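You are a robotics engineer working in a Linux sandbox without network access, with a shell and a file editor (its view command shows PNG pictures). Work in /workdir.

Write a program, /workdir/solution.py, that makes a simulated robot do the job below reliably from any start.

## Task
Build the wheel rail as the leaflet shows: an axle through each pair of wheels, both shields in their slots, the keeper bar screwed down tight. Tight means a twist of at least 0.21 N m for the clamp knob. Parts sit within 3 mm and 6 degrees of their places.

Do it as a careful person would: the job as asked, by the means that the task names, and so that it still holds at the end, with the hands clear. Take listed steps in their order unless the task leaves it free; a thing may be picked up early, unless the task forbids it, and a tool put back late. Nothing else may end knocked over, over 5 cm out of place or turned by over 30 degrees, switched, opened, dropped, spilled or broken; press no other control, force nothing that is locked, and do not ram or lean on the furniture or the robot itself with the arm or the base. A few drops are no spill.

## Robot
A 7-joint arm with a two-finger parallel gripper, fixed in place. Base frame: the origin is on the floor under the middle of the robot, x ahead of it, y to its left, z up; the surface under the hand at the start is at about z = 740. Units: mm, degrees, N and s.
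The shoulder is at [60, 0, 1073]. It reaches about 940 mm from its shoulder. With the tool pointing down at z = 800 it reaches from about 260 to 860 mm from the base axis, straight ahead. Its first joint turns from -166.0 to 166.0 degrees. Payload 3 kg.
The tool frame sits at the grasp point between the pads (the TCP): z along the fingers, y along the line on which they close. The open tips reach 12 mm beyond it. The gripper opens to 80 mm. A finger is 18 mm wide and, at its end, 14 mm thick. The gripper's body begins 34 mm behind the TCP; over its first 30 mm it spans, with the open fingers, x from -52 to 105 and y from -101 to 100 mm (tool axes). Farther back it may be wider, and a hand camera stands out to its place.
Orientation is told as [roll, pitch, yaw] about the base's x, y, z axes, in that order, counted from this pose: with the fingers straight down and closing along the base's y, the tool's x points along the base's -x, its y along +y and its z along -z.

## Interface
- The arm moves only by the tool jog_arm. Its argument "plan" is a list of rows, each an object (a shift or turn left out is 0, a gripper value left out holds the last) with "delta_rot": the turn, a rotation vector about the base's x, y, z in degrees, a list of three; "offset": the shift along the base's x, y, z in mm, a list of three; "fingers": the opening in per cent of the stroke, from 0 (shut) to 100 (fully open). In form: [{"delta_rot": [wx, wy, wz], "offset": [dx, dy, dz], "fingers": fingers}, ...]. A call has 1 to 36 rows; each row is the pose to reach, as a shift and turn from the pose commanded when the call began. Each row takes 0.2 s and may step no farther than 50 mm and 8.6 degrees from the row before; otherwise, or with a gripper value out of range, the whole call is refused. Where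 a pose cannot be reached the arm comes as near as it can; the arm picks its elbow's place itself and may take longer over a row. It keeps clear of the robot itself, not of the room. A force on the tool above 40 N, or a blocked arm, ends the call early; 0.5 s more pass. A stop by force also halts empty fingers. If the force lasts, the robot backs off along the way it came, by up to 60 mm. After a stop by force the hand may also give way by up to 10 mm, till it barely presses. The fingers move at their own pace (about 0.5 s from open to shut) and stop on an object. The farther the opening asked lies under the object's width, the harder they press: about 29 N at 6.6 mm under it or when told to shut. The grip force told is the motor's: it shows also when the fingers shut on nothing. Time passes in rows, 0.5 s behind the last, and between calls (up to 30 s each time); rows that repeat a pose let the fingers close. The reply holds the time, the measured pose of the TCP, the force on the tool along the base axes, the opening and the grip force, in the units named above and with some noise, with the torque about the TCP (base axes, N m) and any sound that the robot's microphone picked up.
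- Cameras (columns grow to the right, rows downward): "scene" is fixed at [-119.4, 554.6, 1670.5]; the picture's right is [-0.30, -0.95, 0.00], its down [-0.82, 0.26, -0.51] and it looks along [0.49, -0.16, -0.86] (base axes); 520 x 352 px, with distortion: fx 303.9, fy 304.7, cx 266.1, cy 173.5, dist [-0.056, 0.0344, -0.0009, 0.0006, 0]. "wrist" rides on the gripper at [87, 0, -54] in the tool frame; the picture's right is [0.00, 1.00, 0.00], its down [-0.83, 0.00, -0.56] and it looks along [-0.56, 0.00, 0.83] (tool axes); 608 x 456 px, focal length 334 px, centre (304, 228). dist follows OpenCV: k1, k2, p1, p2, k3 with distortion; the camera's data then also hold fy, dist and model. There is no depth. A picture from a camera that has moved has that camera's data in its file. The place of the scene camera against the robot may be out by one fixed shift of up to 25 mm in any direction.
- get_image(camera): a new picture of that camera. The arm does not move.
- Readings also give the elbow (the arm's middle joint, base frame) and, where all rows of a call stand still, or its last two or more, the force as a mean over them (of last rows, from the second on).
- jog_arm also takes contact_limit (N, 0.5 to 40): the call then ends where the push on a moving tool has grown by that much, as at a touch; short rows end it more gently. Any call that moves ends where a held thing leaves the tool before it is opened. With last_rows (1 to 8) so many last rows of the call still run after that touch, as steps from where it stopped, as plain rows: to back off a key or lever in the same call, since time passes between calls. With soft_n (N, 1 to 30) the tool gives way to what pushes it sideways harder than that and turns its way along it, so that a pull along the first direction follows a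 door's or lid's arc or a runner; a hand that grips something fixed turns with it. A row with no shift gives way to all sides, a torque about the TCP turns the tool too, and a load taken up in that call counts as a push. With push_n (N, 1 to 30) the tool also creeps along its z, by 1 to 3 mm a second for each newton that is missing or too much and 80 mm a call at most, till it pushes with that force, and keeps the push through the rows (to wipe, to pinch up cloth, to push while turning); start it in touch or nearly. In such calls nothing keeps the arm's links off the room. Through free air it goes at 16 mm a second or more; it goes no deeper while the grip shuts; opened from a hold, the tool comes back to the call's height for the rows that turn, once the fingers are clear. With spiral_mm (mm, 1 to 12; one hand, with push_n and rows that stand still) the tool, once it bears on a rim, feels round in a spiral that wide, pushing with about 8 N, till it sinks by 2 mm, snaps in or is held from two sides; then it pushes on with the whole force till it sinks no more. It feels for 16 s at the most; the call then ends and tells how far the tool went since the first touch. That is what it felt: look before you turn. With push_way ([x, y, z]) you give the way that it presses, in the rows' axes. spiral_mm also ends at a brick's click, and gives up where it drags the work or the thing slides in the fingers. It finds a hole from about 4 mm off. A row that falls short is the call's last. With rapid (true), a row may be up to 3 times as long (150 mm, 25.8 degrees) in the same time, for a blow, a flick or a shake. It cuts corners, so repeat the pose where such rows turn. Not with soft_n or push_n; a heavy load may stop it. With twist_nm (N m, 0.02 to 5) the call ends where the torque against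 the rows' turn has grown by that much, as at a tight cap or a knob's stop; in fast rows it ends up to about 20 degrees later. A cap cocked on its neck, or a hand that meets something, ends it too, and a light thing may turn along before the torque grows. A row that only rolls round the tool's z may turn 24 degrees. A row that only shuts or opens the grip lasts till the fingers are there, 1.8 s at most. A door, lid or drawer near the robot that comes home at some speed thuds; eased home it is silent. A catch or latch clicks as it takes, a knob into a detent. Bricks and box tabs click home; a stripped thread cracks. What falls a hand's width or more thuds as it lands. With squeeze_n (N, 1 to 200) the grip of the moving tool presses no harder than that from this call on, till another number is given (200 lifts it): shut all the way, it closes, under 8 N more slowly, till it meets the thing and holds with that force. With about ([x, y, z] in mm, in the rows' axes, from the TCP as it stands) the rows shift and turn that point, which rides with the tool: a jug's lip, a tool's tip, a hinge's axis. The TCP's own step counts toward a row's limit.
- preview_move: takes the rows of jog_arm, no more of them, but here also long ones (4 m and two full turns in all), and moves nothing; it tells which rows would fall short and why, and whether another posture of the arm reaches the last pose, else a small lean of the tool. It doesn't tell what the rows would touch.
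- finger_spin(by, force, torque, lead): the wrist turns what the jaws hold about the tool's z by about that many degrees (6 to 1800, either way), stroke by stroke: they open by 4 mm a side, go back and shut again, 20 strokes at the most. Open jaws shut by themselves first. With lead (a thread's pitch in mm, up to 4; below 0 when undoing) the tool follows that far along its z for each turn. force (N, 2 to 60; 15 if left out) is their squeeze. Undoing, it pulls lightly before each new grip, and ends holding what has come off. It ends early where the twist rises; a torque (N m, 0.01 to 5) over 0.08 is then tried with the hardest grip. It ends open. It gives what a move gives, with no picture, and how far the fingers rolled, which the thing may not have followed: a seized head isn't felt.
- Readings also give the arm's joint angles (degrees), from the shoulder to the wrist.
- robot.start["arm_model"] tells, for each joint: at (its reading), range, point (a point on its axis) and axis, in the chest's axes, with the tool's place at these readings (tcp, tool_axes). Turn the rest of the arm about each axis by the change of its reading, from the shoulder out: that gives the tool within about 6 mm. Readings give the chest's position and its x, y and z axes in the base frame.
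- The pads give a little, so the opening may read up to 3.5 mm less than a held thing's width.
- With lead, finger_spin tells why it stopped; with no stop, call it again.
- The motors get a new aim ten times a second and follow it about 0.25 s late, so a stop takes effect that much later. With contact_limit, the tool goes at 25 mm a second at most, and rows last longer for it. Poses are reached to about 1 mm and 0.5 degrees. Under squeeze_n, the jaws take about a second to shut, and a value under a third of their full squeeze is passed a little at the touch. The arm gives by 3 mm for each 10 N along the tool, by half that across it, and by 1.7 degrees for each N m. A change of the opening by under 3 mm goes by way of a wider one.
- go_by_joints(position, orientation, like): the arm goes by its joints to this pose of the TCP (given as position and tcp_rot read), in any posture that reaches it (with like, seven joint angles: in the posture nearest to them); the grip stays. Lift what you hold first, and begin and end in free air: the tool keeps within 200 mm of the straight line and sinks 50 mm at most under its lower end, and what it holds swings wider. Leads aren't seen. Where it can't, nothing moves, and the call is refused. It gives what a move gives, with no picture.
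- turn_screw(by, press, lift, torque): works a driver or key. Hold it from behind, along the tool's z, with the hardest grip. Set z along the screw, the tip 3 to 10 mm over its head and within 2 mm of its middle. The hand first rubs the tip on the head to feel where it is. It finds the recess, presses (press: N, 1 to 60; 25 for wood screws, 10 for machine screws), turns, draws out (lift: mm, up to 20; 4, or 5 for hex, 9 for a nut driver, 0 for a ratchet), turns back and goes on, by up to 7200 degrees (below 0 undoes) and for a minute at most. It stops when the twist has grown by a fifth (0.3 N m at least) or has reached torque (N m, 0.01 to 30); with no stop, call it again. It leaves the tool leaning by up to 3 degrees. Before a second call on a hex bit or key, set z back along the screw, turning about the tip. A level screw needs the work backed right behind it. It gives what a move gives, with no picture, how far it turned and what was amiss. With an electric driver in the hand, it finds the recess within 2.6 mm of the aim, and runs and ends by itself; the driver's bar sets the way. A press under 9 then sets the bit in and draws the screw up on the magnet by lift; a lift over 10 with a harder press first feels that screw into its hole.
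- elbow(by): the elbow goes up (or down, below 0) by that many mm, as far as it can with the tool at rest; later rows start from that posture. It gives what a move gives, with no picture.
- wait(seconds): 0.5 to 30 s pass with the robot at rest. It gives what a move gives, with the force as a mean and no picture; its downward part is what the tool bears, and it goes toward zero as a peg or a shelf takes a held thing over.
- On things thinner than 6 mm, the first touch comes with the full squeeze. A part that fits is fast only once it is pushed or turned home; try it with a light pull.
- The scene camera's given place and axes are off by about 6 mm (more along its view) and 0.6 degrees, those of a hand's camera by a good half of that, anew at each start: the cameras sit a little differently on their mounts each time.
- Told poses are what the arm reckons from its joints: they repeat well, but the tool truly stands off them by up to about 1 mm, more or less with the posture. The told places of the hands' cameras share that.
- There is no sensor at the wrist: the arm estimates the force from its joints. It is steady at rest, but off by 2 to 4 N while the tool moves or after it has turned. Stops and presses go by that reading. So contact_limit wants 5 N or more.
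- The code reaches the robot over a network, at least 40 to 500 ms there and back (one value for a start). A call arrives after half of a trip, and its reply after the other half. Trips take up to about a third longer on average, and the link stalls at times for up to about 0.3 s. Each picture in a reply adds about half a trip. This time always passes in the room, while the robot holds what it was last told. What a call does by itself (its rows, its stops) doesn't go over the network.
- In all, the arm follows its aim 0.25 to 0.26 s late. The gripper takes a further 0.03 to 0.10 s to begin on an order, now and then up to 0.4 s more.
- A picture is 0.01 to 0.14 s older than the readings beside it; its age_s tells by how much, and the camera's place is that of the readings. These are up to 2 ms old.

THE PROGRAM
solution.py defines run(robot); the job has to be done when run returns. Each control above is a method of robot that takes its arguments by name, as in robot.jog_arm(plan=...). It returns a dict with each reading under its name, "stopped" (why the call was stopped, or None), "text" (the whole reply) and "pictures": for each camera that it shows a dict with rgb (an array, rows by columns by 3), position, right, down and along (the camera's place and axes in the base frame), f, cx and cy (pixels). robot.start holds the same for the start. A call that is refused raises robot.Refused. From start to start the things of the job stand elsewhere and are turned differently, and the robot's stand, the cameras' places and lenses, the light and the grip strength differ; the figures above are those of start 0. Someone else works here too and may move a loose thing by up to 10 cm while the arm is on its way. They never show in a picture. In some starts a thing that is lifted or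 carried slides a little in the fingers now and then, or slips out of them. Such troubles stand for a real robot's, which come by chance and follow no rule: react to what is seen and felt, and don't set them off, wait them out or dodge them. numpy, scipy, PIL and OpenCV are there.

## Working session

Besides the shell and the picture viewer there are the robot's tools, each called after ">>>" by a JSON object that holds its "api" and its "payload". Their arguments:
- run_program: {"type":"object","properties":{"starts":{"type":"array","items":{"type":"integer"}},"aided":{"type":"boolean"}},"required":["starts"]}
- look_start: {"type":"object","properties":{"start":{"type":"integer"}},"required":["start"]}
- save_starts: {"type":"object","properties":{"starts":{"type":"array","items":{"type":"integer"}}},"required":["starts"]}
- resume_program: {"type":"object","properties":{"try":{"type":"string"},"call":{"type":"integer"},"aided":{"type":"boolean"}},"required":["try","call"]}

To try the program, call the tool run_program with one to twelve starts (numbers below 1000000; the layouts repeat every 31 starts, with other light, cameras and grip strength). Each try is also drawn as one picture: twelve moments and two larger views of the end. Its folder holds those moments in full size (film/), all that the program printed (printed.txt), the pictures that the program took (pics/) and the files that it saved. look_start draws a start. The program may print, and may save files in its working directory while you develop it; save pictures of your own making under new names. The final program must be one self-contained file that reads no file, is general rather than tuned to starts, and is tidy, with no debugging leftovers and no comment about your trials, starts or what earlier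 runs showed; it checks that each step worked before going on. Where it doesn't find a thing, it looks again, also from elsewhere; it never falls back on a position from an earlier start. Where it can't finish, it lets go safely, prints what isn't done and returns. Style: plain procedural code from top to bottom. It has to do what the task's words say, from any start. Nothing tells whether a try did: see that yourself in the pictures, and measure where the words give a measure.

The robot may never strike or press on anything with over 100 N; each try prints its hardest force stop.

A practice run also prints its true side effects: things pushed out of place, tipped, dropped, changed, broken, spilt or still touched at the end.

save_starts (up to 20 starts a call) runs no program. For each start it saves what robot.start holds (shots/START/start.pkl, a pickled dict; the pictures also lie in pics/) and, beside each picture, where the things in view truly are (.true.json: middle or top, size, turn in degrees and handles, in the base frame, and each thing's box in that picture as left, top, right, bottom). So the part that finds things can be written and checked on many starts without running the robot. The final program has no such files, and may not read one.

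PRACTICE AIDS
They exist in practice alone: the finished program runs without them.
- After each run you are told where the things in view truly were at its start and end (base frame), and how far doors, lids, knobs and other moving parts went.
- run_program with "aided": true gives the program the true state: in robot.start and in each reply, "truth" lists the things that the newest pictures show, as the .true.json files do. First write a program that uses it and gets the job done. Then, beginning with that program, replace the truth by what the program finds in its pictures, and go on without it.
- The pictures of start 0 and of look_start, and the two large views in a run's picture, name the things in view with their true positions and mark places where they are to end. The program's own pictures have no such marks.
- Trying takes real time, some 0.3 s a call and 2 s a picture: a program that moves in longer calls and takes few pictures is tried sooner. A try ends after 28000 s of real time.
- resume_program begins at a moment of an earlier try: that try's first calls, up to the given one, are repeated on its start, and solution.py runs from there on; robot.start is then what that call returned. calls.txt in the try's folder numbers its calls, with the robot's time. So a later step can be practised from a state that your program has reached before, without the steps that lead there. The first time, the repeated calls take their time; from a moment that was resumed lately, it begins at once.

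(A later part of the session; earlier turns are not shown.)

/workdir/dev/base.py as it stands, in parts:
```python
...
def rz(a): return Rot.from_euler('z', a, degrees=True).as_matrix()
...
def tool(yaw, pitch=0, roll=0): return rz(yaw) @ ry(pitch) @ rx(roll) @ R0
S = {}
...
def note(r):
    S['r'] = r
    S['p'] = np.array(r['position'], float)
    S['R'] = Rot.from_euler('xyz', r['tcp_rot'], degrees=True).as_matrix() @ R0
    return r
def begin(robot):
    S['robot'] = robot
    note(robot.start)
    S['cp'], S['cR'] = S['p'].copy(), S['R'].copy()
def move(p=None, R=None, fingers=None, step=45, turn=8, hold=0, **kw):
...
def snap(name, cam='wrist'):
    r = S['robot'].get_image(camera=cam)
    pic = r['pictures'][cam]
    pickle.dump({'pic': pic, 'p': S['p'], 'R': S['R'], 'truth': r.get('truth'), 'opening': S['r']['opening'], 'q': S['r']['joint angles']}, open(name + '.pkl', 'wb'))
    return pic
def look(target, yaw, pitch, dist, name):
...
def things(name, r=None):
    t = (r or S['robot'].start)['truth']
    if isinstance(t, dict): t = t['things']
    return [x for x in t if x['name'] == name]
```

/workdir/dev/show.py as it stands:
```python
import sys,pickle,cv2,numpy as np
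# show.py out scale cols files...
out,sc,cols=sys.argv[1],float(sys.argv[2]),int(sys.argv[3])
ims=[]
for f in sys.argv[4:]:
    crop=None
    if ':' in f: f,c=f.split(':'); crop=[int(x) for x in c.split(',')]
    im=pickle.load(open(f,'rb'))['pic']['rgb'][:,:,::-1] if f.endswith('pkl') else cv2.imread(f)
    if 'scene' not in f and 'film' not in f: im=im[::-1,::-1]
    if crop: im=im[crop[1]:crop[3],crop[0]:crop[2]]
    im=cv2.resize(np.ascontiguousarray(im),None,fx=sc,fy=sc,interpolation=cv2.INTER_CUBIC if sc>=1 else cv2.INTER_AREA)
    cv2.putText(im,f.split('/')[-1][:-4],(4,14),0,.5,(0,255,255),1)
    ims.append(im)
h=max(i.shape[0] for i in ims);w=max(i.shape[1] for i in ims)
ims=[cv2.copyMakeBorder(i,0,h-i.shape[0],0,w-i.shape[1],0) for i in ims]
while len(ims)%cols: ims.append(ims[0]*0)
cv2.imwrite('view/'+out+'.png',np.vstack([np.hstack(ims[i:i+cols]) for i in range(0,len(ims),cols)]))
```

```bash
cd /workdir; cat > dev/exp1.py <<'E'
def err(tag):
    r = S['r']
    extra = [l for l in r['text'].split('\n') if l.split(':')[0] not in ('clock','position','tcp_rot','ft_force','torque','opening','grip_force','joint angles','elbow','chest position','chest axes',"joints allow a turn about the tool's z of")]
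    print(tag, r['clock'], np.round(F.T @ (S['p'] - O), 1), np.round(S['p'] - S['cp'], 1), np.round(Rot.from_matrix(S['R'] @ S['cR'].T).as_rotvec(degrees=True), 2), np.round(F.T @ r['ft_force'], 1), np.round(F.T @ r['torque'],2), r['opening'], r['grip_force'], extra)
F = rz(-39.54); O = np.array([524.36, 415.48, 0]); FY = -39.54
def fp(x, y, z): return O + F @ [x, y, z]
def fine(p, R):
    for i in range(4):
        e = p - S['p']; w = R @ S['R'].T
        if np.linalg.norm(e[:2]) < .3 and np.degrees(Rot.from_matrix(w).magnitude()) < .15: break
        move(S['cp'] + e * .8, Rot.from_rotvec(Rot.from_matrix(w).as_rotvec() * .8).as_matrix() @ S['cR'], hold=2)
        print('   fine', np.round(S['p'] - p, 2), np.round(Rot.from_matrix(S['R'] @ R.T).as_rotvec(degrees=True), 2))
def up(z): move([*S['cp'][:2], z])
def rel(d, **kw): return move(S['cp'] + d, **kw)
def pick(p, R, g):
    move([*p[:2], 885], R, fingers=g); move(p, hold=1); err('at'); move(fingers=0, hold=2); err('shut'); up(885); err('up')
def run(robot):
    begin(robot)
    for k, (wx, y) in enumerate(((44, 19.8), (-44, -19.8))):
        w = np.array([216.8, 588.5, 779]) + rz(-44.8) @ [wx, -93, 20]
        pick(w, tool(135.2), 36)
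        R = tool(FY + 180)
        move(fp(96, y, 885), R); move(fp(96, y, 843), hold=2); err('hover'); fine(fp(96, y, 843), R); snap('wh%d' % k)
        rel([0, 0, -44], step=5, contact_limit=7); err('down')
        move(fingers=25); err('open'); up(885)
    snap('wh2')
    a = np.array([797.25, 203.9, 766]) + rz(-57.63) @ [-66, -12, 0]
    pick(a, tool(32.37), 24); snap('ax0')
    R = tool(FY + 90)
    move(fp(96, -92, 885), R); move(fp(96, -92, 798), hold=2); fine(fp(96, -92, 798), R); snap('ax1')
    rel([0, 0, -13.5], step=5, contact_limit=7); err('low')
    rel(F @ [0, 42, 0], step=5, contact_limit=12); err('in'); snap('ax2')
    move(fingers=16); rel(F @ [0, -48, 0]); move(fingers=0); snap('ax3')
    move(fp(96, -55, 786), step=5, contact_limit=15); err('push'); rel(F @ [0, -5, 0]); up(885); move(fp(96, 30, 885)); snap('ax4')
    R = tool(FY + 180)
    for k, (sy, y) in enumerate(((21, 50.55), (-21, -50.55))):
        s = np.array([342.3, 285.5, 786]) + rz(-41.92) @ [0, sy, 0]
        pick(s, tool(138.08), 20)
        move(fp(0, y, 885), R); move(fp(0, y, 826), hold=2); err('hover'); fine(fp(0, y, 826), R); snap('sh%d' % k)
        rel([0, 0, -36], step=5, contact_limit=7); err('down'); move(fingers=16); up(885)
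    pick(np.array([385.9, 333.8, 776]), tool(138.03), 30)
    move(fp(0, 0, 885), R); move(fp(0, 0, 822), hold=2); err('hover'); fine(fp(0, 0, 822), R); snap('ke')
    rel([0, 0, -26], step=5, contact_limit=7); err('down'); move(fingers=19); err('open'); up(885); move(fingers=80); snap('ke1')
    look(fp(150, 0, 780), FY + 90, 0, 170, 'ke2')
    look([553, 78, 755], 30, 0, 170, 'kn0')
    look([553, 78, 755], 30, -25, 170, 'kn1')
    look([553, 78, 755], 100, 15, 170, 'kn2')
    print(things('clamp knob', S['r']))
E
cat dev/base.py dev/exp1.py > solution.py
```

```text
(no output)
```

>>> {"api": "run_program", "payload": {"starts": [2], "aided": true}}

```text
start 2: the program ran to its end; ended at 140 s after 109 calls; force stops 0; side effects: none; picture: runs/008_start2/film.png
truly, at the start (base frame, mm): wheel rail frame middle [524.0, 416.0, 764.0], turned 140.0 degrees; rail wheel middle [120.0, 554.0, 779.0], turned -45.0 degrees; rail wheel middle [182.0, 492.0, 779.0], turned -45.0 degrees; rail wheel middle [164.0, 598.0, 779.0], turned -45.0 degrees; rail wheel middle [226.0, 536.0, 779.0], turned -45.0 degrees; rail wheel middle [207.0, 642.0, 779.0], turned -45.0 degrees; rail wheel middle [270.0, 580.0, 779.0], turned -45.0 degrees; rail wheel middle [251.0, 686.0, 779.0], turned -45.0 degrees; rail wheel middle [313.0, 624.0, 779.0], turned -45.0 degrees; steel axle middle [762.0, 260.0, 766.0], turned -58.0 degrees; steel axle middle [785.0, 223.0, 766.0], turned -58.0 degrees; steel axle middle [809.0, 186.0, 766.0], turned -58.0 degrees; steel axle middle [832.0, 148.0, 766.0], turned -58.0 degrees; side shield middle [329.0, 270.0, 768.0], turned -42.0 degrees; side shield middle [357.0, 301.0, 768.0], turned -42.0 degrees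; keeper bar middle [386.0, 334.0, 764.0], turned -42.0 degrees
truly, at the end (base frame, mm): wheel rail frame middle [524.0, 416.0, 764.0], turned 140.0 degrees; rail wheel middle [612.0, 370.0, 783.0], turned -39.0 degrees; rail wheel middle [164.0, 598.0, 779.0], turned -45.0 degrees; rail wheel middle [226.0, 536.0, 779.0], turned -45.0 degrees; rail wheel middle [207.0, 642.0, 779.0], turned -45.0 degrees; rail wheel middle [270.0, 580.0, 779.0], turned -45.0 degrees; steel axle middle [785.0, 223.0, 766.0], turned -58.0 degrees; steel axle middle [809.0, 186.0, 766.0], turned -58.0 degrees; steel axle middle [832.0, 148.0, 766.0], turned -58.0 degrees; side shield middle [493.0, 376.0, 775.0], turned -39.0 degrees; side shield middle [557.0, 454.0, 775.0], turned -40.0 degrees; clamp knob middle [553.0, 78.0, 751.0], turned 7.0 degrees; clamp knob middle [475.0, 73.0, 751.0], turned -101.0 degrees; axle board middle [755.0, 177.0, 753.0], turned -58.0 degrees; shield board middle [358.0, 303.0, 750.0], turned -42.0 degrees
3 0.15 0.32] [ 0.4 -0.5  0.3] [ 0.2  -0.09 -0.06] 3.2 35.9 []
hover 99.0 [-2.000e-01 -5.010e+01  8.258e+02] [ 0.1  0.5 -0.2] [ 0.22 -0.05 -0.16] [ 0.3  2.  -0.5] [-0.15  0.04 -0.11] 3.2 36.5 ['mean force: [1.41, 1.31, -0.97]']
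   fine [-0.28  0.1   0.6 ] [ 0.22 -0.05  0.34]
   fine [-0.18  0.    0.1 ] [-0.35 -0.1  -0.16]
   fine [ 0.02 -0.3  -0.2 ] [0.16 0.51 0.34]
   fine [-0.08 -0.3  -0.3 ] [ 0.22 -0.05 -0.16]
STOP stopped in row 7: the force on the tool changed by as much as was asked; the commanded pose now lies on the row's line, as far along as the tool got
down 105.8 [-3.000e-01 -5.060e+01  8.009e+02] [0. 0. 0.] [0. 0. 0.] [ 0.8 -3.2  1.2] [ 0.27  0.19 -0.01] 3.2 35.9 ["stopped in row 7: the force on the tool changed by as much as was asked; the commanded pose now lies on the row's line, as far along as the tool got"]
at 110.3 [ -54.3 -151.1  775.3] [ 0.4 -0.3 -0.7] [-0.35 -0.09 -0.03] [-1.3  0.1 -2.3] [ 0.   -0.22  0.  ] 30.2 0.0 []
shut 111.7 [ -54.4 -151.3  775.3] [ 0.2 -0.4 -0.7] [-0.28 -0.16 -0.03] [-1.9 -0.8 -1.7] [ 0.13 -0.6   0.08] 15.8 36.1 ['mean force: [-1.47, 0.77, -1.94]']
up 112.8 [ -54.4 -152.1  884.1] [-0.3 -1.  -0.9] [-0.42 -0.02 -0.03] [-1.  -2.6 -4.1] [ 0.14 -0.16 -0.01] 15.8 35.0 []
hover 115.7 [ 0.00e+00 -5.00e-01  8.22e+02] [-0.3 -0.4  0. ] [-0.22  0.05 -0.26] [-1.5 -2.6 -3.5] [ 0.35 -0.18 -0.07] 15.8 36.1 ['mean force: [-2.7, -0.82, -3.68]']
   fine [ 0.44 -0.18 -0.7 ] [-0.3   0.11  0.34]
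   fine [0.04 0.22 0.1 ] [ 0.18 -0.41 -0.16]
   fine [0.24 0.22 0.3 ] [0.2  0.09 0.24]
   fine [ 0.14 -0.28 -0.1 ] [-0.29  0.11 -0.16]
STOP stopped in row 6: the force on the tool changed by as much as was asked; the commanded pose now lies on the row's line, as far along as the tool got
down 122.5 [-1.000e-01  1.000e-01  8.007e+02] [0. 0. 0.] [0. 0. 0.] [ 0.5  0.7 -2.4] [0.02 0.07 0.09] 15.8 36.2 ["stopped in row 6: the force on the tool changed by as much as was asked; the commanded pose now lies on the row's line, as far along as the tool got"]
open 123.8 [-1.000e-01  1.000e-01  8.006e+02] [ 0.   0.  -0.1] [ 0.  -0.  -0.1] [0.  0.3 0. ] [0.12 0.09 0.02] 18.7 0.0 ['mean force: [0.4, 0.14, -0.43]']
ke2 [653.7 336.5 882.8] [-0.5 -0.1 -0.4] [56.7, 40.9, -32.3, 94.6, 26.1, 52.3, -36.1]
kn0 [571.5  88.7 857.8] [-0.2  0.3 -0. ] [55.9, 22.7, -44.1, 132.4, 28.3, 34.3, -39.9]
kn1 [532.2  66.  857.2] [ 0.2 -0.5 -0. ] [34.1, 12.3, -18.4, 143.7, 88.7, 9.3, -99.7]
kn2 [544.8 124.6 848.8] [ 0.5 -0.2 -0.3] [60.3, 21.1, -41.5, 136.1, -1.4, 30.3, -78.4]
[]
```

```bash
cd /workdir; R=$(ls -d runs/* | tail -1); head -40 $R/printed.txt; python3 dev/show.py a 0.9 3 $R/{wh0,wh1,ax0,ax1,ax2,ax4,sh0,ke,ke2,kn0,kn1,kn2}.pkl
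```

```text
at 5.1 [-312.1 -158.9  799.3] [0.  0.1 0.3] [-0.07 -0.07 -0.  ] [-3.9  3.4 -1.6] [-0.39 -0.35 -0.27] 36.0 0.1 []
shut 6.5 [-312.  -158.9  799.2] [ 0.1 -0.   0.2] [-0.07 -0.07 -0.  ] [-3.8  3.1 -1.5] [-0.3  -0.38 -0.23] 19.8 36.5 ['mean force: [-0.9, 4.78, -1.54]']
up 7.5 [-311.7 -159.   884.4] [ 0.2 -0.2 -0.6] [-0.14 -0.   -0.1 ] [-4.9  3.1 -1.4] [-0.37 -0.48 -0.23] 19.8 35.7 []
hover 12.7 [ 96.   20.3 842.3] [ 0.3  0.4 -0.7] [-0.06 -0.08 -0.06] [-4.9  4.2 -2.5] [-0.57 -0.49 -0.34] 19.8 36.3 ['mean force: [-1.04, 6.28, -3.09]']
   fine [ 0.3  -0.73  0.4 ] [-0.06 -0.08 -0.06]
   fine [0.1  0.57 0.  ] [-0.06 -0.08 -0.06]
   fine [-0.4  -0.33  0.5 ] [-0.06 -0.08 -0.06]
   fine [-0.5  -0.33  0.5 ] [-0.06 -0.08 -0.06]
STOP stopped in row 9: the force on the tool changed by as much as was asked; the commanded pose now lies on the row's line, as far along as the tool got
down 20.0 [ 96.2  20.5 803. ] [0. 0. 0.] [0. 0. 0.] [ 1.7 -2.5  1.4] [ 0.1   0.2  -0.08] 19.8 36.5 ["stopped in row 9: the force on the tool changed by as much as was asked; the commanded pose now lies on the row's line, as far along as the tool got"]
open 21.0 [ 96.2  20.5 802.9] [ 0.   0.  -0.1] [0. 0. 0.] [ 1.4 -1.8  0.7] [ 0.08  0.19 -0.07] 24.8 0.0 ['mean force: [-0.11, -2.39, 0.59]']
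at 26.1 [-400.  -151.5  799. ] [-0.6 -0.2  0. ] [-0.21  0.07  0.4 ] [ 1.2 -2.   0.9] [0.   0.03 0.14] 35.6 0.1 []
shut 27.5 [-399.9 -151.4  799.2] [-0.4 -0.2  0.2] [-0.21  0.07  0.4 ] [ 1.4 -1.2  1.1] [-0.04  0.14  0.13] 19.8 36.1 ['mean force: [0.15, -1.93, 0.94]']
up 28.4 [-399.4 -151.8  885.3] [-0.3 -0.8  0.3] [-0.28  0.14  0.4 ] [ 0.6  0.1 -0.3] [-0.12  0.07  0.05] 19.8 35.7 []
hover 32.6 [ 95.5 -21.  842.9] [-1.1 -0.6 -0.1] [-0.15  0.13  0.14] [ 1.1 -1.5  0.7] [-0.01  0.07  0.12] 19.8 36.0 ['mean force: [-0.03, -1.65, 0.36]']
   fine [-0.29 -0.4  -0.1 ] [-0.15  0.13  0.14]
   fine [0.61 0.2  0.5 ] [-0.15  0.13  0.14]
   fine [-0.09  0.1  -0.1 ] [ 0.23 -0.19 -0.16]
   fine [-0.09  0.1  -0.1 ] [ 0.23 -0.19 -0.16]
STOP stopped in row 9: the force on the tool changed by as much as was asked; the commanded pose now lies on the row's line, as far along as the tool got
down 39.9 [ 96.4 -19.7 803.2] [0. 0. 0.] [0. 0. 0.] [-1.   0.2  0.3] [-0.17 -0.03  0.01] 19.8 35.9 ["stopped in row 9: the force on the tool changed by as much as was asked; the commanded pose now lies on the row's line, as far along as the tool got"]
open 41.2 [ 95.6 -20.2 803.1] [-1.   0.1 -0.1] [0. 0. 0.] [-0.7 -0.7  1.7] [-0.01 -0.15 -0.14] 24.8 0.1 ['mean force: [-1.27, -0.25, 1.54]']
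at 47.0 [278.4  19.9 766. ] [-0.1  0.4  0. ] [0.25 0.16 0.43] [ 0.1 -2.8  2.9] [ 0.13 -0.05  0.03] 24.8 0.0 []
shut 48.4 [278.4  19.8 765.9] [-0.1  0.3 -0.1] [0.25 0.16 0.43] [ 0.8 -3.1  2.9] [ 0.11 -0.01 -0.03] 6.8 36.4 ['mean force: [-1.48, -2.78, 2.89]']
up 49.5 [277.8  19.7 884.6] [-0.7  0.6 -0.4] [0.11 0.19 0.53] [ 2.  -4.7  0.5] [ 0.28  0.27 -0.02] 6.8 36.1 []
   fine [-0.02  0.38 -0.1 ] [0.05 0.22 0.34]
   fine [-0.12 -0.92  0.  ] [ 0.03 -0.28 -0.26]
   fine [-0.32  0.28  0.4 ] [-0.03  0.28 -0.26]
   fine [-0.12  0.08  0.1 ] [ 0.03 -0.28  0.24]
low 60.0 [ 95.9 -92.2 784.9] [-0.7 -0.   0.5] [0.11 0.07 0.37] [-1.1 -1.7  0.6] [ 0.14 -0.03 -0.13] 6.8 35.7 []
in 62.4 [ 95.8 -50.  784. ] [-0.6  0.3 -0.4] [0.03 0.13 0.37] [ 1.  -0.5 -2.7] [-0.13 -0.27  0.  ] 6.8 35.7 []
push 67.8 [ 95.  -55.8 785.6] [-1.3  0.1 -0.4] [0.03 0.13 0.37] [-0.5 -0.9 -0.5] [ 0.17 -0.07 -0.02] 0.0 28.0 []
at 75.0 [ -57.1 -195.1  786.1] [-0.2  0.3  0.1] [-0.07  0.07  0.22] [-0.4  1.2 -1.8] [-0.17 -0.11  0.03] 20.2 0.0 []
shut 76.3 [ -57.1 -195.1  786.2] [-0.2  0.3  0.2] [-0.07  0.07  0.22] [-0.6  1.2 -2.1] [-0.15 -0.16 -0.07] 3.2 36.0 ['mean force: [0.36, 1.27, -2.02]']
up 77.5 [ -57.7 -196.   885.6] [-1.2 -0.1  0.6] [-0.07  0.07  0.22] [-1.8  1.5 -0.3] [-0.06 -0.14 -0.08] 3.2 36.7 []
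hover 80.6 [-4.000e-01  5.020e+01  8.265e+02] [-0.5 -0.1  0.5] [0.05 0.22 0.34] [-1.2  2.2 -1.6] [-0.1  -0.26 -0.02] 3.2 35.8 ['mean force: [0.81, 2.26, -1.86]']
   fine [-0.24  0.34 -0.5 ] [-0.33 -0.24  0.04]
   fine [-0.14  0.44  0.5 ] [ 0.19  0.23 -0.06]
   fine [ 0.06 -0.56  0.  ] [-0.2  -0.09 -0.06]
   fine [ 0.06  0.64 -0.7 ] [-0.14 -0.01 -0.06]
```

View /workdir/view/a.png

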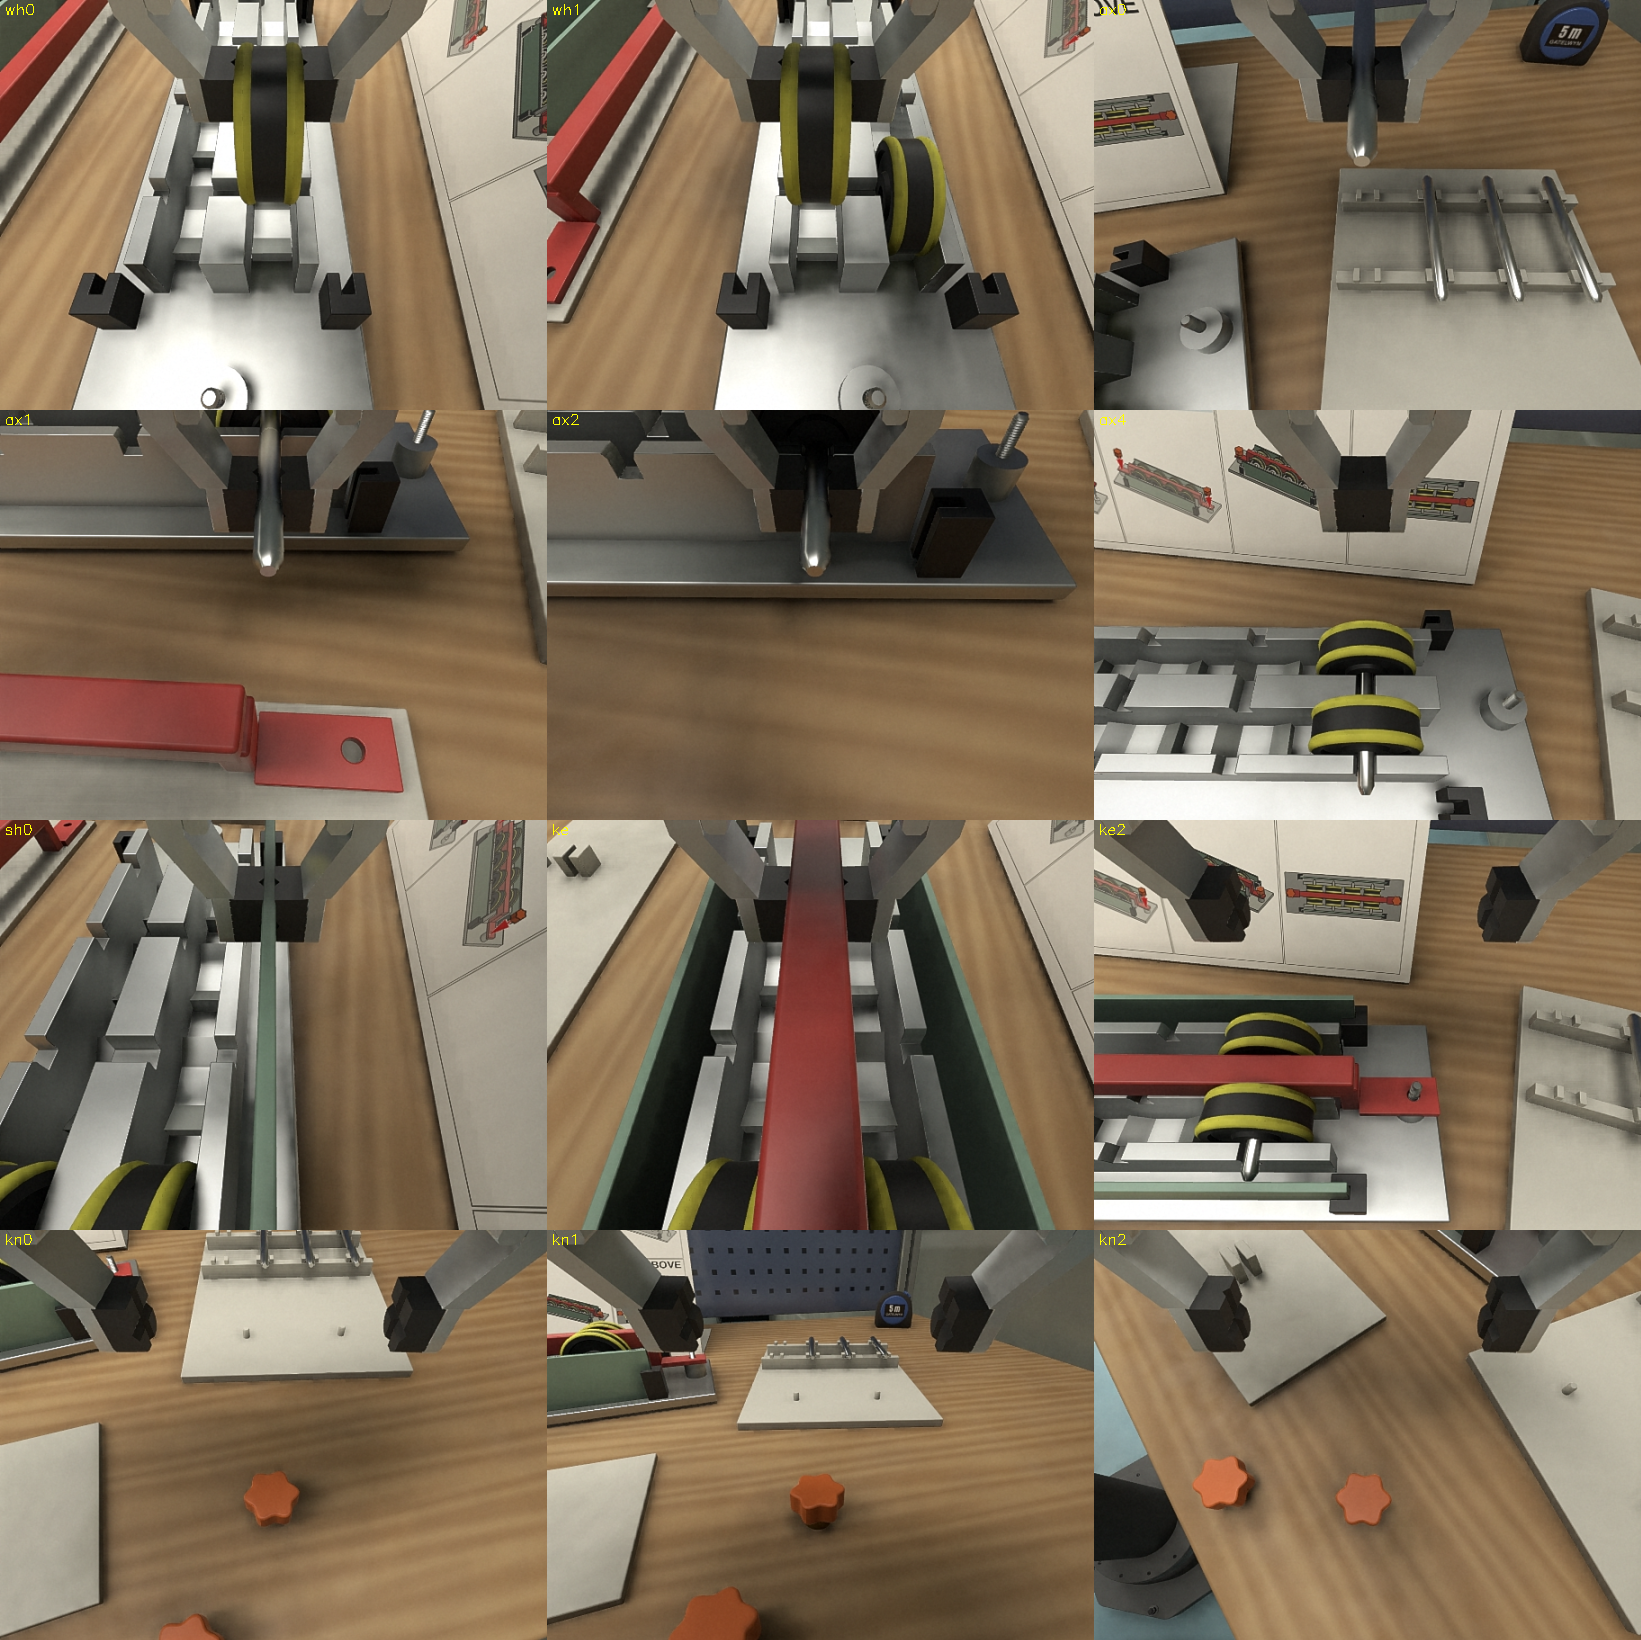

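```bash
cd /workdir
sed '/^def run/,$d' dev/exp1.py > dev/exp0.py; echo "np.set_printoptions(suppress=True)" >> dev/exp0.py; cat dev/base.py dev/exp0.py > solution.py; cat >> solution.py <<'E'
def run(robot):
    begin(robot)
    move([540, 100, 885], tool(67))
    pick(np.array([553, 78, 757]), tool(67), 45)
    R = tool(FY + 180)
    move(fp(178, 0, 885), R); move(fp(178, 0, 808), hold=2); err('hover'); snap('k0')
    rel([0, 0, -20], step=3, contact_limit=6); err('down'); snap('k1')
    for i in range(3):
        note(robot.finger_spin(by=360, lead=1.0, torque=0.3)); err('spin'); print(S['r']['tcp_rot']); snap('k%d' % (i + 2))
    S['cp'], S['cR'] = S['p'], S['R']
    up(885); move(fp(100, 0, 885), R, fingers=80); snap('k5'); print(things('clamp knob', S['r']))
    rng = np.random.default_rng(0)
    for mode in range(4):
        E = []
        for i in range(8):
            p = fp(*rng.uniform(-50, 50, 2), 880); R = tool(140 + rng.uniform(-10, 10))
            move(p + [0, 0, 30], R); move(p, hold=2)
            if mode:
                amp = {1: [1, 0, 0, 0], 2: [1, -.8, .6, -.45, .3, -.2, .1, 0, 0, 0], 3: [1, 1, -.6, -.6, .35, .35, -.2, -.2, 0, 0, 0]}[mode]
                note(robot.jog_arm(plan=[{'offset': [a * 2., -a * 1., a * 1.], 'delta_rot': [a * 1., 0, a * 1.]} for a in amp]))
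            E.append(np.r_[F.T @ (S['p'] - p), F.T @ Rot.from_matrix(S['R'] @ R.T).as_rotvec(degrees=True)])
        print(mode, np.mean(E, 0).round(2), np.std(E, 0).round(2))
E
tail -3 runs/008_start2/calls.txt; grep -A1 STOP runs/008_start2/printed.txt | grep down | cut -c1-130
```

```text
107 138.5 s jog_arm
108 139.7 s wait
109 139.8 s get_image
down 20.0 [ 96.2  20.5 803. ] [0. 0. 0.] [0. 0. 0.] [ 1.7 -2.5  1.4] [ 0.1   0.2  -0.08] 19.8 36.5 ["stopped in row 9: the force o
down 39.9 [ 96.4 -19.7 803.2] [0. 0. 0.] [0. 0. 0.] [-1.   0.2  0.3] [-0.17 -0.03  0.01] 19.8 35.9 ["stopped in row 9: the force o
down 87.5 [2.000e-01 5.070e+01 8.006e+02] [0. 0. 0.] [0. 0. 0.] [-3.   1.1  1.9] [-0.16 -0.44  0.06] 3.2 36.2 ["stopped in row 7: 
down 105.8 [-3.000e-01 -5.060e+01  8.009e+02] [0. 0. 0.] [0. 0. 0.] [ 0.8 -3.2  1.2] [ 0.27  0.19 -0.01] 3.2 35.9 ["stopped in row
down 122.5 [-1.000e-01  1.000e-01  8.007e+02] [0. 0. 0.] [0. 0. 0.] [ 0.5  0.7 -2.4] [0.02 0.07 0.09] 15.8 36.2 ["stopped in row 6
```

>>> {"api": "resume_program", "payload": {"try": "008_start2", "call": 108, "aided": true}}

```text
start 2: the program ran to its end; ended at 333 s after 107 calls; force stops 0; side effects: none; picture: runs/009_start2/film.png
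truly, at the start (base frame, mm): wheel rail frame middle [524.0, 416.0, 764.0], turned 140.0 degrees; rail wheel middle [120.0, 554.0, 779.0], turned -45.0 degrees; rail wheel middle [182.0, 492.0, 779.0], turned -45.0 degrees; rail wheel middle [164.0, 598.0, 779.0], turned -45.0 degrees; rail wheel middle [226.0, 536.0, 779.0], turned -45.0 degrees; rail wheel middle [207.0, 642.0, 779.0], turned -45.0 degrees; rail wheel middle [270.0, 580.0, 779.0], turned -45.0 degrees; rail wheel middle [251.0, 686.0, 779.0], turned -45.0 degrees; rail wheel middle [313.0, 624.0, 779.0], turned -45.0 degrees; steel axle middle [762.0, 260.0, 766.0], turned -58.0 degrees; steel axle middle [785.0, 223.0, 766.0], turned -58.0 degrees; steel axle middle [809.0, 186.0, 766.0], turned -58.0 degrees; steel axle middle [832.0, 148.0, 766.0], turned -58.0 degrees; side shield middle [329.0, 270.0, 768.0], turned -42.0 degrees; side shield middle [357.0, 301.0, 768.0], turned -42.0 degrees; keeper bar middle [386.0, 334.0, 764.0], turned -42.0 degrees
truly, at the end (base frame, mm): wheel rail frame middle [515.0, 403.0, 764.0], turned 135.0 degrees; rail wheel middle [569.0, 321.0, 783.0], turned -45.0 degrees; rail wheel middle [598.0, 350.0, 783.0], turned -45.0 degrees; rail wheel middle [164.0, 598.0, 779.0], turned -45.0 degrees; rail wheel middle [226.0, 536.0, 779.0], turned -45.0 degrees; rail wheel middle [207.0, 642.0, 779.0], turned -45.0 degrees; rail wheel middle [270.0, 580.0, 779.0], turned -45.0 degrees; rail wheel middle [251.0, 686.0, 779.0], turned -45.0 degrees; rail wheel middle [313.0, 624.0, 779.0], turned -45.0 degrees; steel axle middle [583.0, 335.0, 784.0], turned -45.0 degrees; steel axle middle [785.0, 223.0, 766.0], turned -58.0 degrees; steel axle middle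 [809.0, 186.0, 766.0], turned -58.0 degrees; steel axle middle [832.0, 148.0, 766.0], turned -58.0 degrees; side shield middle [481.0, 367.0, 775.0], turned -45.0 degrees; side shield middle [551.0, 439.0, 775.0], turned -45.0 degrees; keeper bar middle [516.0, 402.0, 787.0], turned -45.0 degrees
at 143.9 [ 235.7 -242.8  757.2] [-1.4  0.2  0.2] [-0.29  0.34 -0.3 ] [1.9 1.  1. ] [-0.05  0.3   0.26] 45.0 0.1 []
shut 145.2 [ 236.3 -242.2  757.1] [-0.6  0.3  0.1] [-0.2  0.3 -0.3] [2.1 0.6 1.7] [0.06 0.3  0.32] 24.8 35.5 ['mean force: [1.88, -0.71, 1.31]']
up 146.4 [ 236.1 -242.2  885.2] [-0.7  0.4  0.2] [-0.2  0.3 -0.3] [ 2.  -1.1  1.2] [0.17 0.25 0.15] 24.8 36.0 []
hover 150.3 [177.5  -0.1 808.9] [-0.4  0.2  0.9] [ 0.    0.   -0.06] [ 0.5  0.4 -0.6] [ 0.03  0.13 -0.05] 24.8 36.6 ['mean force: [0.84, -0.11, -0.65]']
STOP stopped in row 6: the force on the tool changed by as much as was asked; the commanded pose now lies on the row's line, as far along as the tool got
down 152.2 [177.1  -0.2 795.8] [0. 0. 0.] [0. 0. 0.] [-0.9  1.4 -0.6] [-0.22  0.03  0.17] 24.8 36.6 ["stopped in row 6: the force on the tool changed by as much as was asked; the commanded pose now lies on the row's line, as far along as the tool got"]
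spin 201.6 [178.   -0.2 818.4] [ 0.7 -0.6 22.6] [ -0.12  -0.6  -61.5 ] [ 0.1 -0.4  1.7] [ 0.04 -0.02  0.2 ] 0.0 27.7 ['mean force: [-0.24, -0.35, 1.83]', 'fingers rolled: 240.0', 'strokes: 2', 'stopped: the grip shut on nothing']
[-0.5, 0.3, 78.9]
spin 203.8 [178.   -0.2 818.4] [ 0.7 -0.6 22.6] [ -0.12  -0.6  -61.5 ] [ 0.  -0.4  1.6] [ 0.04 -0.    0.19] 0.0 27.9 ['mean force: [-0.22, -0.18, 1.64]', 'fingers rolled: 0.0', 'strokes: 0', 'stopped: the jaws are shut, and hold nothing']
[-0.5, 0.3, 78.9]
spin 206.0 [178.   -0.2 818.4] [ 0.7 -0.6 22.6] [ -0.12  -0.6  -61.5 ] [-0.  -0.3  1.9] [ 0.05 -0.03  0.19] 0.0 27.8 ['mean force: [-0.17, -0.19, 1.79]', 'fingers rolled: 0.0', 'strokes: 0', 'stopped: the jaws are shut, and hold nothing']
[-0.5, 0.3, 78.9]
[]
0 [-0.02 -0.16 -0.21  0.18  0.1  -0.04] [0.09 0.38 0.18 0.1  0.07 0.12]
1 [ 0.16  0.04 -0.08  0.31  0.12  0.04] [0.26 0.33 0.23 0.11 0.11 0.11]
2 [ 0.   -0.15 -0.35  0.17  0.01 -0.16] [0.15 0.27 0.21 0.09 0.12 0.1 ]
3 [-0.16 -0.35 -0.5   0.1  -0.   -0.16] [0.19 0.17 0.3  0.06 0.14 0.13]
```

```bash
cd /workdir; R=$(ls -d runs/* | tail -1); head -7 $R/printed.txt;  python3 dev/show.py a 0.8 3 $R/k{0,1,2,3,4,5}.pkl
```

```text
at 143.9 [ 235.7 -242.8  757.2] [-1.4  0.2  0.2] [-0.29  0.34 -0.3 ] [1.9 1.  1. ] [-0.05  0.3   0.26] 45.0 0.1 []
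shut 145.2 [ 236.3 -242.2  757.1] [-0.6  0.3  0.1] [-0.2  0.3 -0.3] [2.1 0.6 1.7] [0.06 0.3  0.32] 24.8 35.5 ['mean force: [1.88, -0.71, 1.31]']
up 146.4 [ 236.1 -242.2  885.2] [-0.7  0.4  0.2] [-0.2  0.3 -0.3] [ 2.  -1.1  1.2] [0.17 0.25 0.15] 24.8 36.0 []
hover 150.3 [177.5  -0.1 808.9] [-0.4  0.2  0.9] [ 0.    0.   -0.06] [ 0.5  0.4 -0.6] [ 0.03  0.13 -0.05] 24.8 36.6 ['mean force: [0.84, -0.11, -0.65]']
STOP stopped in row 6: the force on the tool changed by as much as was asked; the commanded pose now lies on the row's line, as far along as the tool got
down 152.2 [177.1  -0.2 795.8] [0. 0. 0.] [0. 0. 0.] [-0.9  1.4 -0.6] [-0.22  0.03  0.17] 24.8 36.6 ["stopped in row 6: the force on the tool changed by as much as was asked; the commanded pose now lies on the row's line, as far along as the tool got"]
spin 201.6 [178.   -0.2 818.4] [ 0.7 -0.6 22.6] [ -0.12  -0.6  -61.5 ] [ 0.1 -0.4  1.7] [ 0.04 -0.02  0.2 ] 0.0 27.7 ['mean force: [-0.24, -0.35, 1.83]', 'fingers rolled: 240.0', 'strokes: 2', 'stopped: the grip shut on nothing']
```

View /workdir/view/a.png

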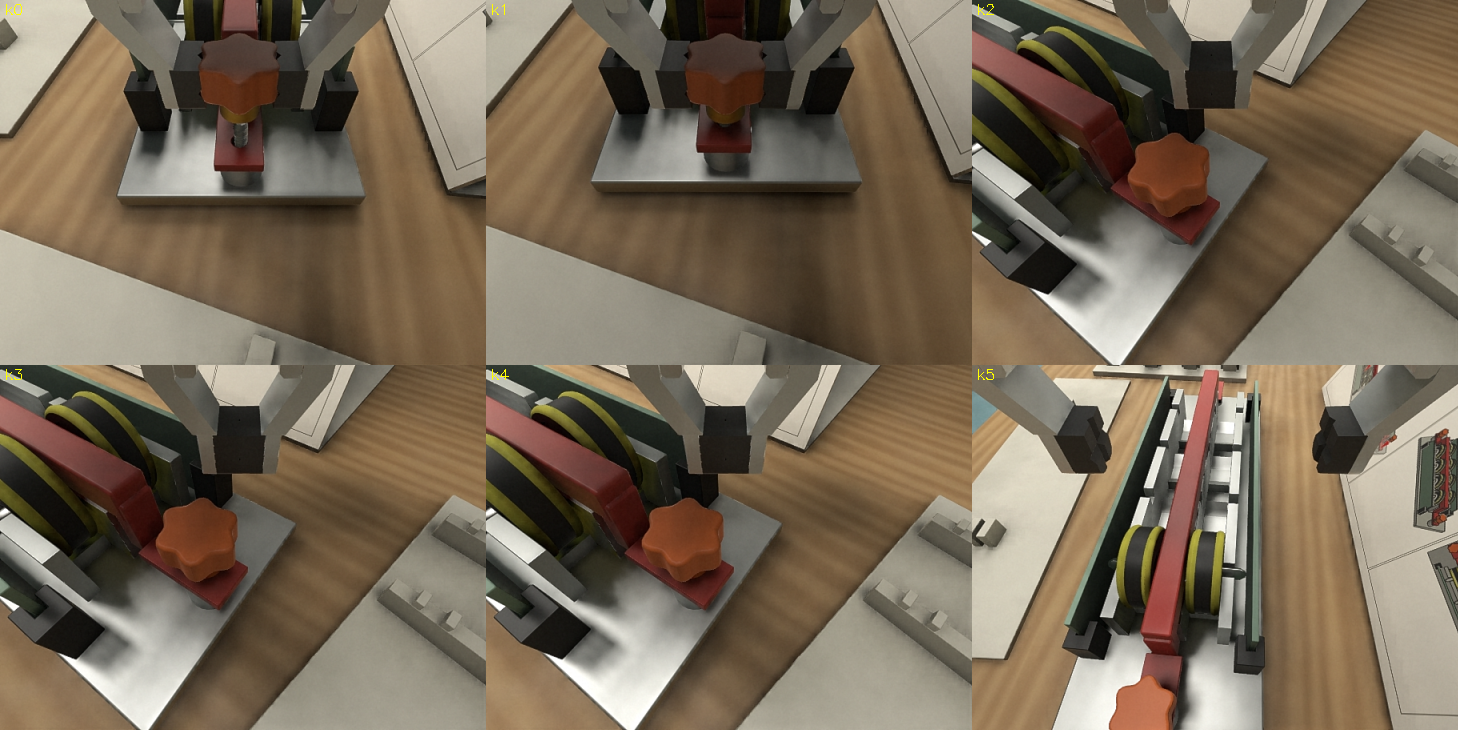

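```bash
cd /workdir
cat dev/base.py dev/exp0.py > solution.py; cat >> solution.py <<'E'
def run(robot):
    begin(robot)
    move([540, 100, 885], tool(67))
    pick(np.array([553, 78, 763]), tool(67), 45)
    R = tool(FY + 210)
    move(fp(178, 0, 885), R); move(fp(178, 0, 814), hold=2); err('hover'); snap('k0')
    rel([0, 0, -20], step=3, contact_limit=6); err('down'); snap('k1')
    for i in range(50):
        r = note(robot.jog_arm(plan=[{'delta_rot': [0, 0, -a], 'offset': [0, 0, -a / 360]} for a in np.arange(7.5, 61, 7.5)], twist_nm=0.3)); err('turn%d' % i)
        if r['stopped']: break
        note(robot.jog_arm(plan=[{'fingers': 40}] + [{'delta_rot': [0, 0, a]} for a in (20, 40, 60, 60)] + [{'delta_rot': [0, 0, 60], 'fingers': 0}]))
        if i in (5, 11): snap('s%d' % i)
    snap('k2')
    for i in range(10):
        r = note(robot.jog_arm(plan=[{'delta_rot': [0, 0, -2]}] * 4)); print(r['tcp_rot'], r['torque'], r['opening'], [k for k in r if 'sound' in k or 'mean' in k])
    move(fingers=32); err('open'); snap('k3')
    S['cp'], S['cR'] = S['p'], S['R']
    up(885)
E
sed -i 's/    print(tag, r\[.clock.\].*/    print(tag, r["clock"], np.round(F.T @ (S["p"] - O), 1), r["tcp_rot"][2], np.round(F.T @ r["ft_force"], 1), r["torque"][2], r["opening"], [e[:70] for e in extra if "mean f" not in e])/' solution.py dev/exp0.py
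```

```text
(no output)
```

>>> {"api": "resume_program", "payload": {"try": "008_start2", "call": 108}}

```text
start 2: the program ran to its end; ended at 190 s after 33 calls; force stops 0; side effects: none; picture: runs/010_start2/film.png
truly, at the start (base frame, mm): wheel rail frame middle [524.0, 416.0, 764.0], turned 140.0 degrees; rail wheel middle [120.0, 554.0, 779.0], turned -45.0 degrees; rail wheel middle [182.0, 492.0, 779.0], turned -45.0 degrees; rail wheel middle [164.0, 598.0, 779.0], turned -45.0 degrees; rail wheel middle [226.0, 536.0, 779.0], turned -45.0 degrees; rail wheel middle [207.0, 642.0, 779.0], turned -45.0 degrees; rail wheel middle [270.0, 580.0, 779.0], turned -45.0 degrees; rail wheel middle [251.0, 686.0, 779.0], turned -45.0 degrees; rail wheel middle [313.0, 624.0, 779.0], turned -45.0 degrees; steel axle middle [762.0, 260.0, 766.0], turned -58.0 degrees; steel axle middle [785.0, 223.0, 766.0], turned -58.0 degrees; steel axle middle [809.0, 186.0, 766.0], turned -58.0 degrees; steel axle middle [832.0, 148.0, 766.0], turned -58.0 degrees; side shield middle [329.0, 270.0, 768.0], turned -42.0 degrees; side shield middle [357.0, 301.0, 768.0], turned -42.0 degrees; keeper bar middle [386.0, 334.0, 764.0], turned -42.0 degrees
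truly, at the end (base frame, mm): wheel rail frame middle [524.0, 416.0, 764.0], turned 140.0 degrees; rail wheel middle [586.0, 340.0, 783.0], turned -39.0 degrees; rail wheel middle [611.0, 370.0, 783.0], turned -39.0 degrees; rail wheel middle [164.0, 598.0, 779.0], turned -45.0 degrees; rail wheel middle [226.0, 536.0, 779.0], turned -45.0 degrees; rail wheel middle [207.0, 642.0, 779.0], turned -45.0 degrees; rail wheel middle [270.0, 580.0, 779.0], turned -45.0 degrees; rail wheel middle [251.0, 686.0, 779.0], turned -45.0 degrees; rail wheel middle [313.0, 624.0, 779.0], turned -45.0 degrees; steel axle middle [598.0, 354.0, 784.0], turned -39.0 degrees; steel axle middle [785.0, 223.0, 766.0], turned -58.0 degrees; steel axle middle [809.0, 186.0, 766.0], turned -58.0 degrees; steel axle middle [832.0, 148.0, 766.0], turned -58.0 degrees; side shield middle [493.0, 377.0, 775.0], turned -39.0 degrees; side shield middle [557.0, 454.0, 775.0], turned -40.0 degrees; keeper bar middle [524.0, 416.0, 787.0], turned -40.0 degrees
at 143.9 [ 236.1 -242.4  763.4] 66.9 [2.1 0.8 1.4] 0.22 45.0 []
shut 145.2 [ 236.2 -242.5  763.3] 66.9 [2.1 0.6 1.6] 0.28 24.5 []
up 146.4 [ 236.3 -242.   884.7] 66.9 [ 1.7 -1.2  1.4] 0.17 24.5 []
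hover 150.9 [177.2  -0.2 814.4] 170.2 [ 1.8  2.  -0.2] 0.17 24.5 []
STOP stopped in row 6: the force on the tool changed by as much as was asked; the commanded pose now lies on the row's line, as far along as the tool got
down 152.8 [177.9  -0.2 802.2] 170.2 [0.6 0.1 0.6] -0.05 24.5 ['stopped in row 6: the force on the tool changed by as much as was aske']
turn0 155.1 [177.9  -0.2 802.1] 110.6 [-1.6 -0.8  0.2] -0.13 24.5 []
turn1 160.0 [177.4   0.2 801.9] 110.3 [ 0.3 -1.  -0.7] 0.07 24.5 []
turn2 164.7 [177.7   0.2 801.5] 110.5 [0.6 1.  0.6] -0.28 24.8 []
turn3 169.2 [177.9   0.1 801.8] 110.3 [-1.8  1.5 -1. ] 0.04 24.5 []
turn4 173.9 [177.7   0.  801. ] 129.6 [ 1.   0.3 -0.9] 0.3 24.8 ['stopped in row 7: the torque grew by the amount asked; the commanded p']
[0.1, 0.2, 127.8] [0.09, 0.21, 0.28] 24.8 ['mean force']
[0.1, 0.3, 125.6] [0.02, 0.12, 0.27] 24.8 ['mean force']
[0.1, 0.2, 123.4] [0.01, 0.12, 0.27] 24.8 ['mean force']
[0.1, 0.2, 121.8] [0.12, 0.06, 0.16] 24.8 ['mean force']
[0.1, 0.2, 119.6] [-0.07, 0.1, 0.15] 24.8 ['mean force']
[0.1, 0.2, 117.7] [-0.04, 0.15, 0.19] 24.8 ['mean force']
[0.1, 0.2, 115.5] [-0.09, 0.2, 0.27] 24.8 ['mean force']
[0.1, 0.2, 113.7] [-0.05, 0.23, 0.28] 24.8 ['mean force']
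[0.1, 0.3, 111.7] [0.03, 0.33, 0.18] 24.8 ['mean force']
[0.1, 0.3, 109.6] [0.04, 0.29, 0.25] 24.8 ['mean force']
open 188.6 [177.7   0.2 801. ] 109.6 [1.  0.5 0.3] 0.29 31.7 []
```

```bash
cd /workdir; R=$(ls -d runs/* | tail -1); head -12 $R/printed.txt;  python3 dev/show.py a 1.6 3 $R/{k0,k1,s*,k2,k3}.pkl:170,0,440,220
```

```text
at 143.9 [ 236.1 -242.4  763.4] 66.9 [2.1 0.8 1.4] 0.22 45.0 []
shut 145.2 [ 236.2 -242.5  763.3] 66.9 [2.1 0.6 1.6] 0.28 24.5 []
up 146.4 [ 236.3 -242.   884.7] 66.9 [ 1.7 -1.2  1.4] 0.17 24.5 []
hover 150.9 [177.2  -0.2 814.4] 170.2 [ 1.8  2.  -0.2] 0.17 24.5 []
STOP stopped in row 6: the force on the tool changed by as much as was asked; the commanded pose now lies on the row's line, as far along as the tool got
down 152.8 [177.9  -0.2 802.2] 170.2 [0.6 0.1 0.6] -0.05 24.5 ['stopped in row 6: the force on the tool changed by as much as was aske']
turn0 155.1 [177.9  -0.2 802.1] 110.6 [-1.6 -0.8  0.2] -0.13 24.5 []
turn1 160.0 [177.4   0.2 801.9] 110.3 [ 0.3 -1.  -0.7] 0.07 24.5 []
turn2 164.7 [177.7   0.2 801.5] 110.5 [0.6 1.  0.6] -0.28 24.8 []
turn3 169.2 [177.9   0.1 801.8] 110.3 [-1.8  1.5 -1. ] 0.04 24.5 []
turn4 173.9 [177.7   0.  801. ] 129.6 [ 1.   0.3 -0.9] 0.3 24.8 ['stopped in row 7: the torque grew by the amount asked; the commanded p']
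[0.1, 0.2, 127.8] [0.09, 0.21, 0.28] 24.8 ['mean force']Traceback (most recent call last):
  File "/workdir/dev/show.py", line 8, in <module>
    im=pickle.load(open(f,'rb'))['pic']['rgb'][:,:,::-1] if f.endswith('pkl') else cv2.imread(f)
                   ~~~~^^^^^^^^
FileNotFoundError: [Errno 2] No such file or directory: 'runs/010_start2/s*.pkl'
```

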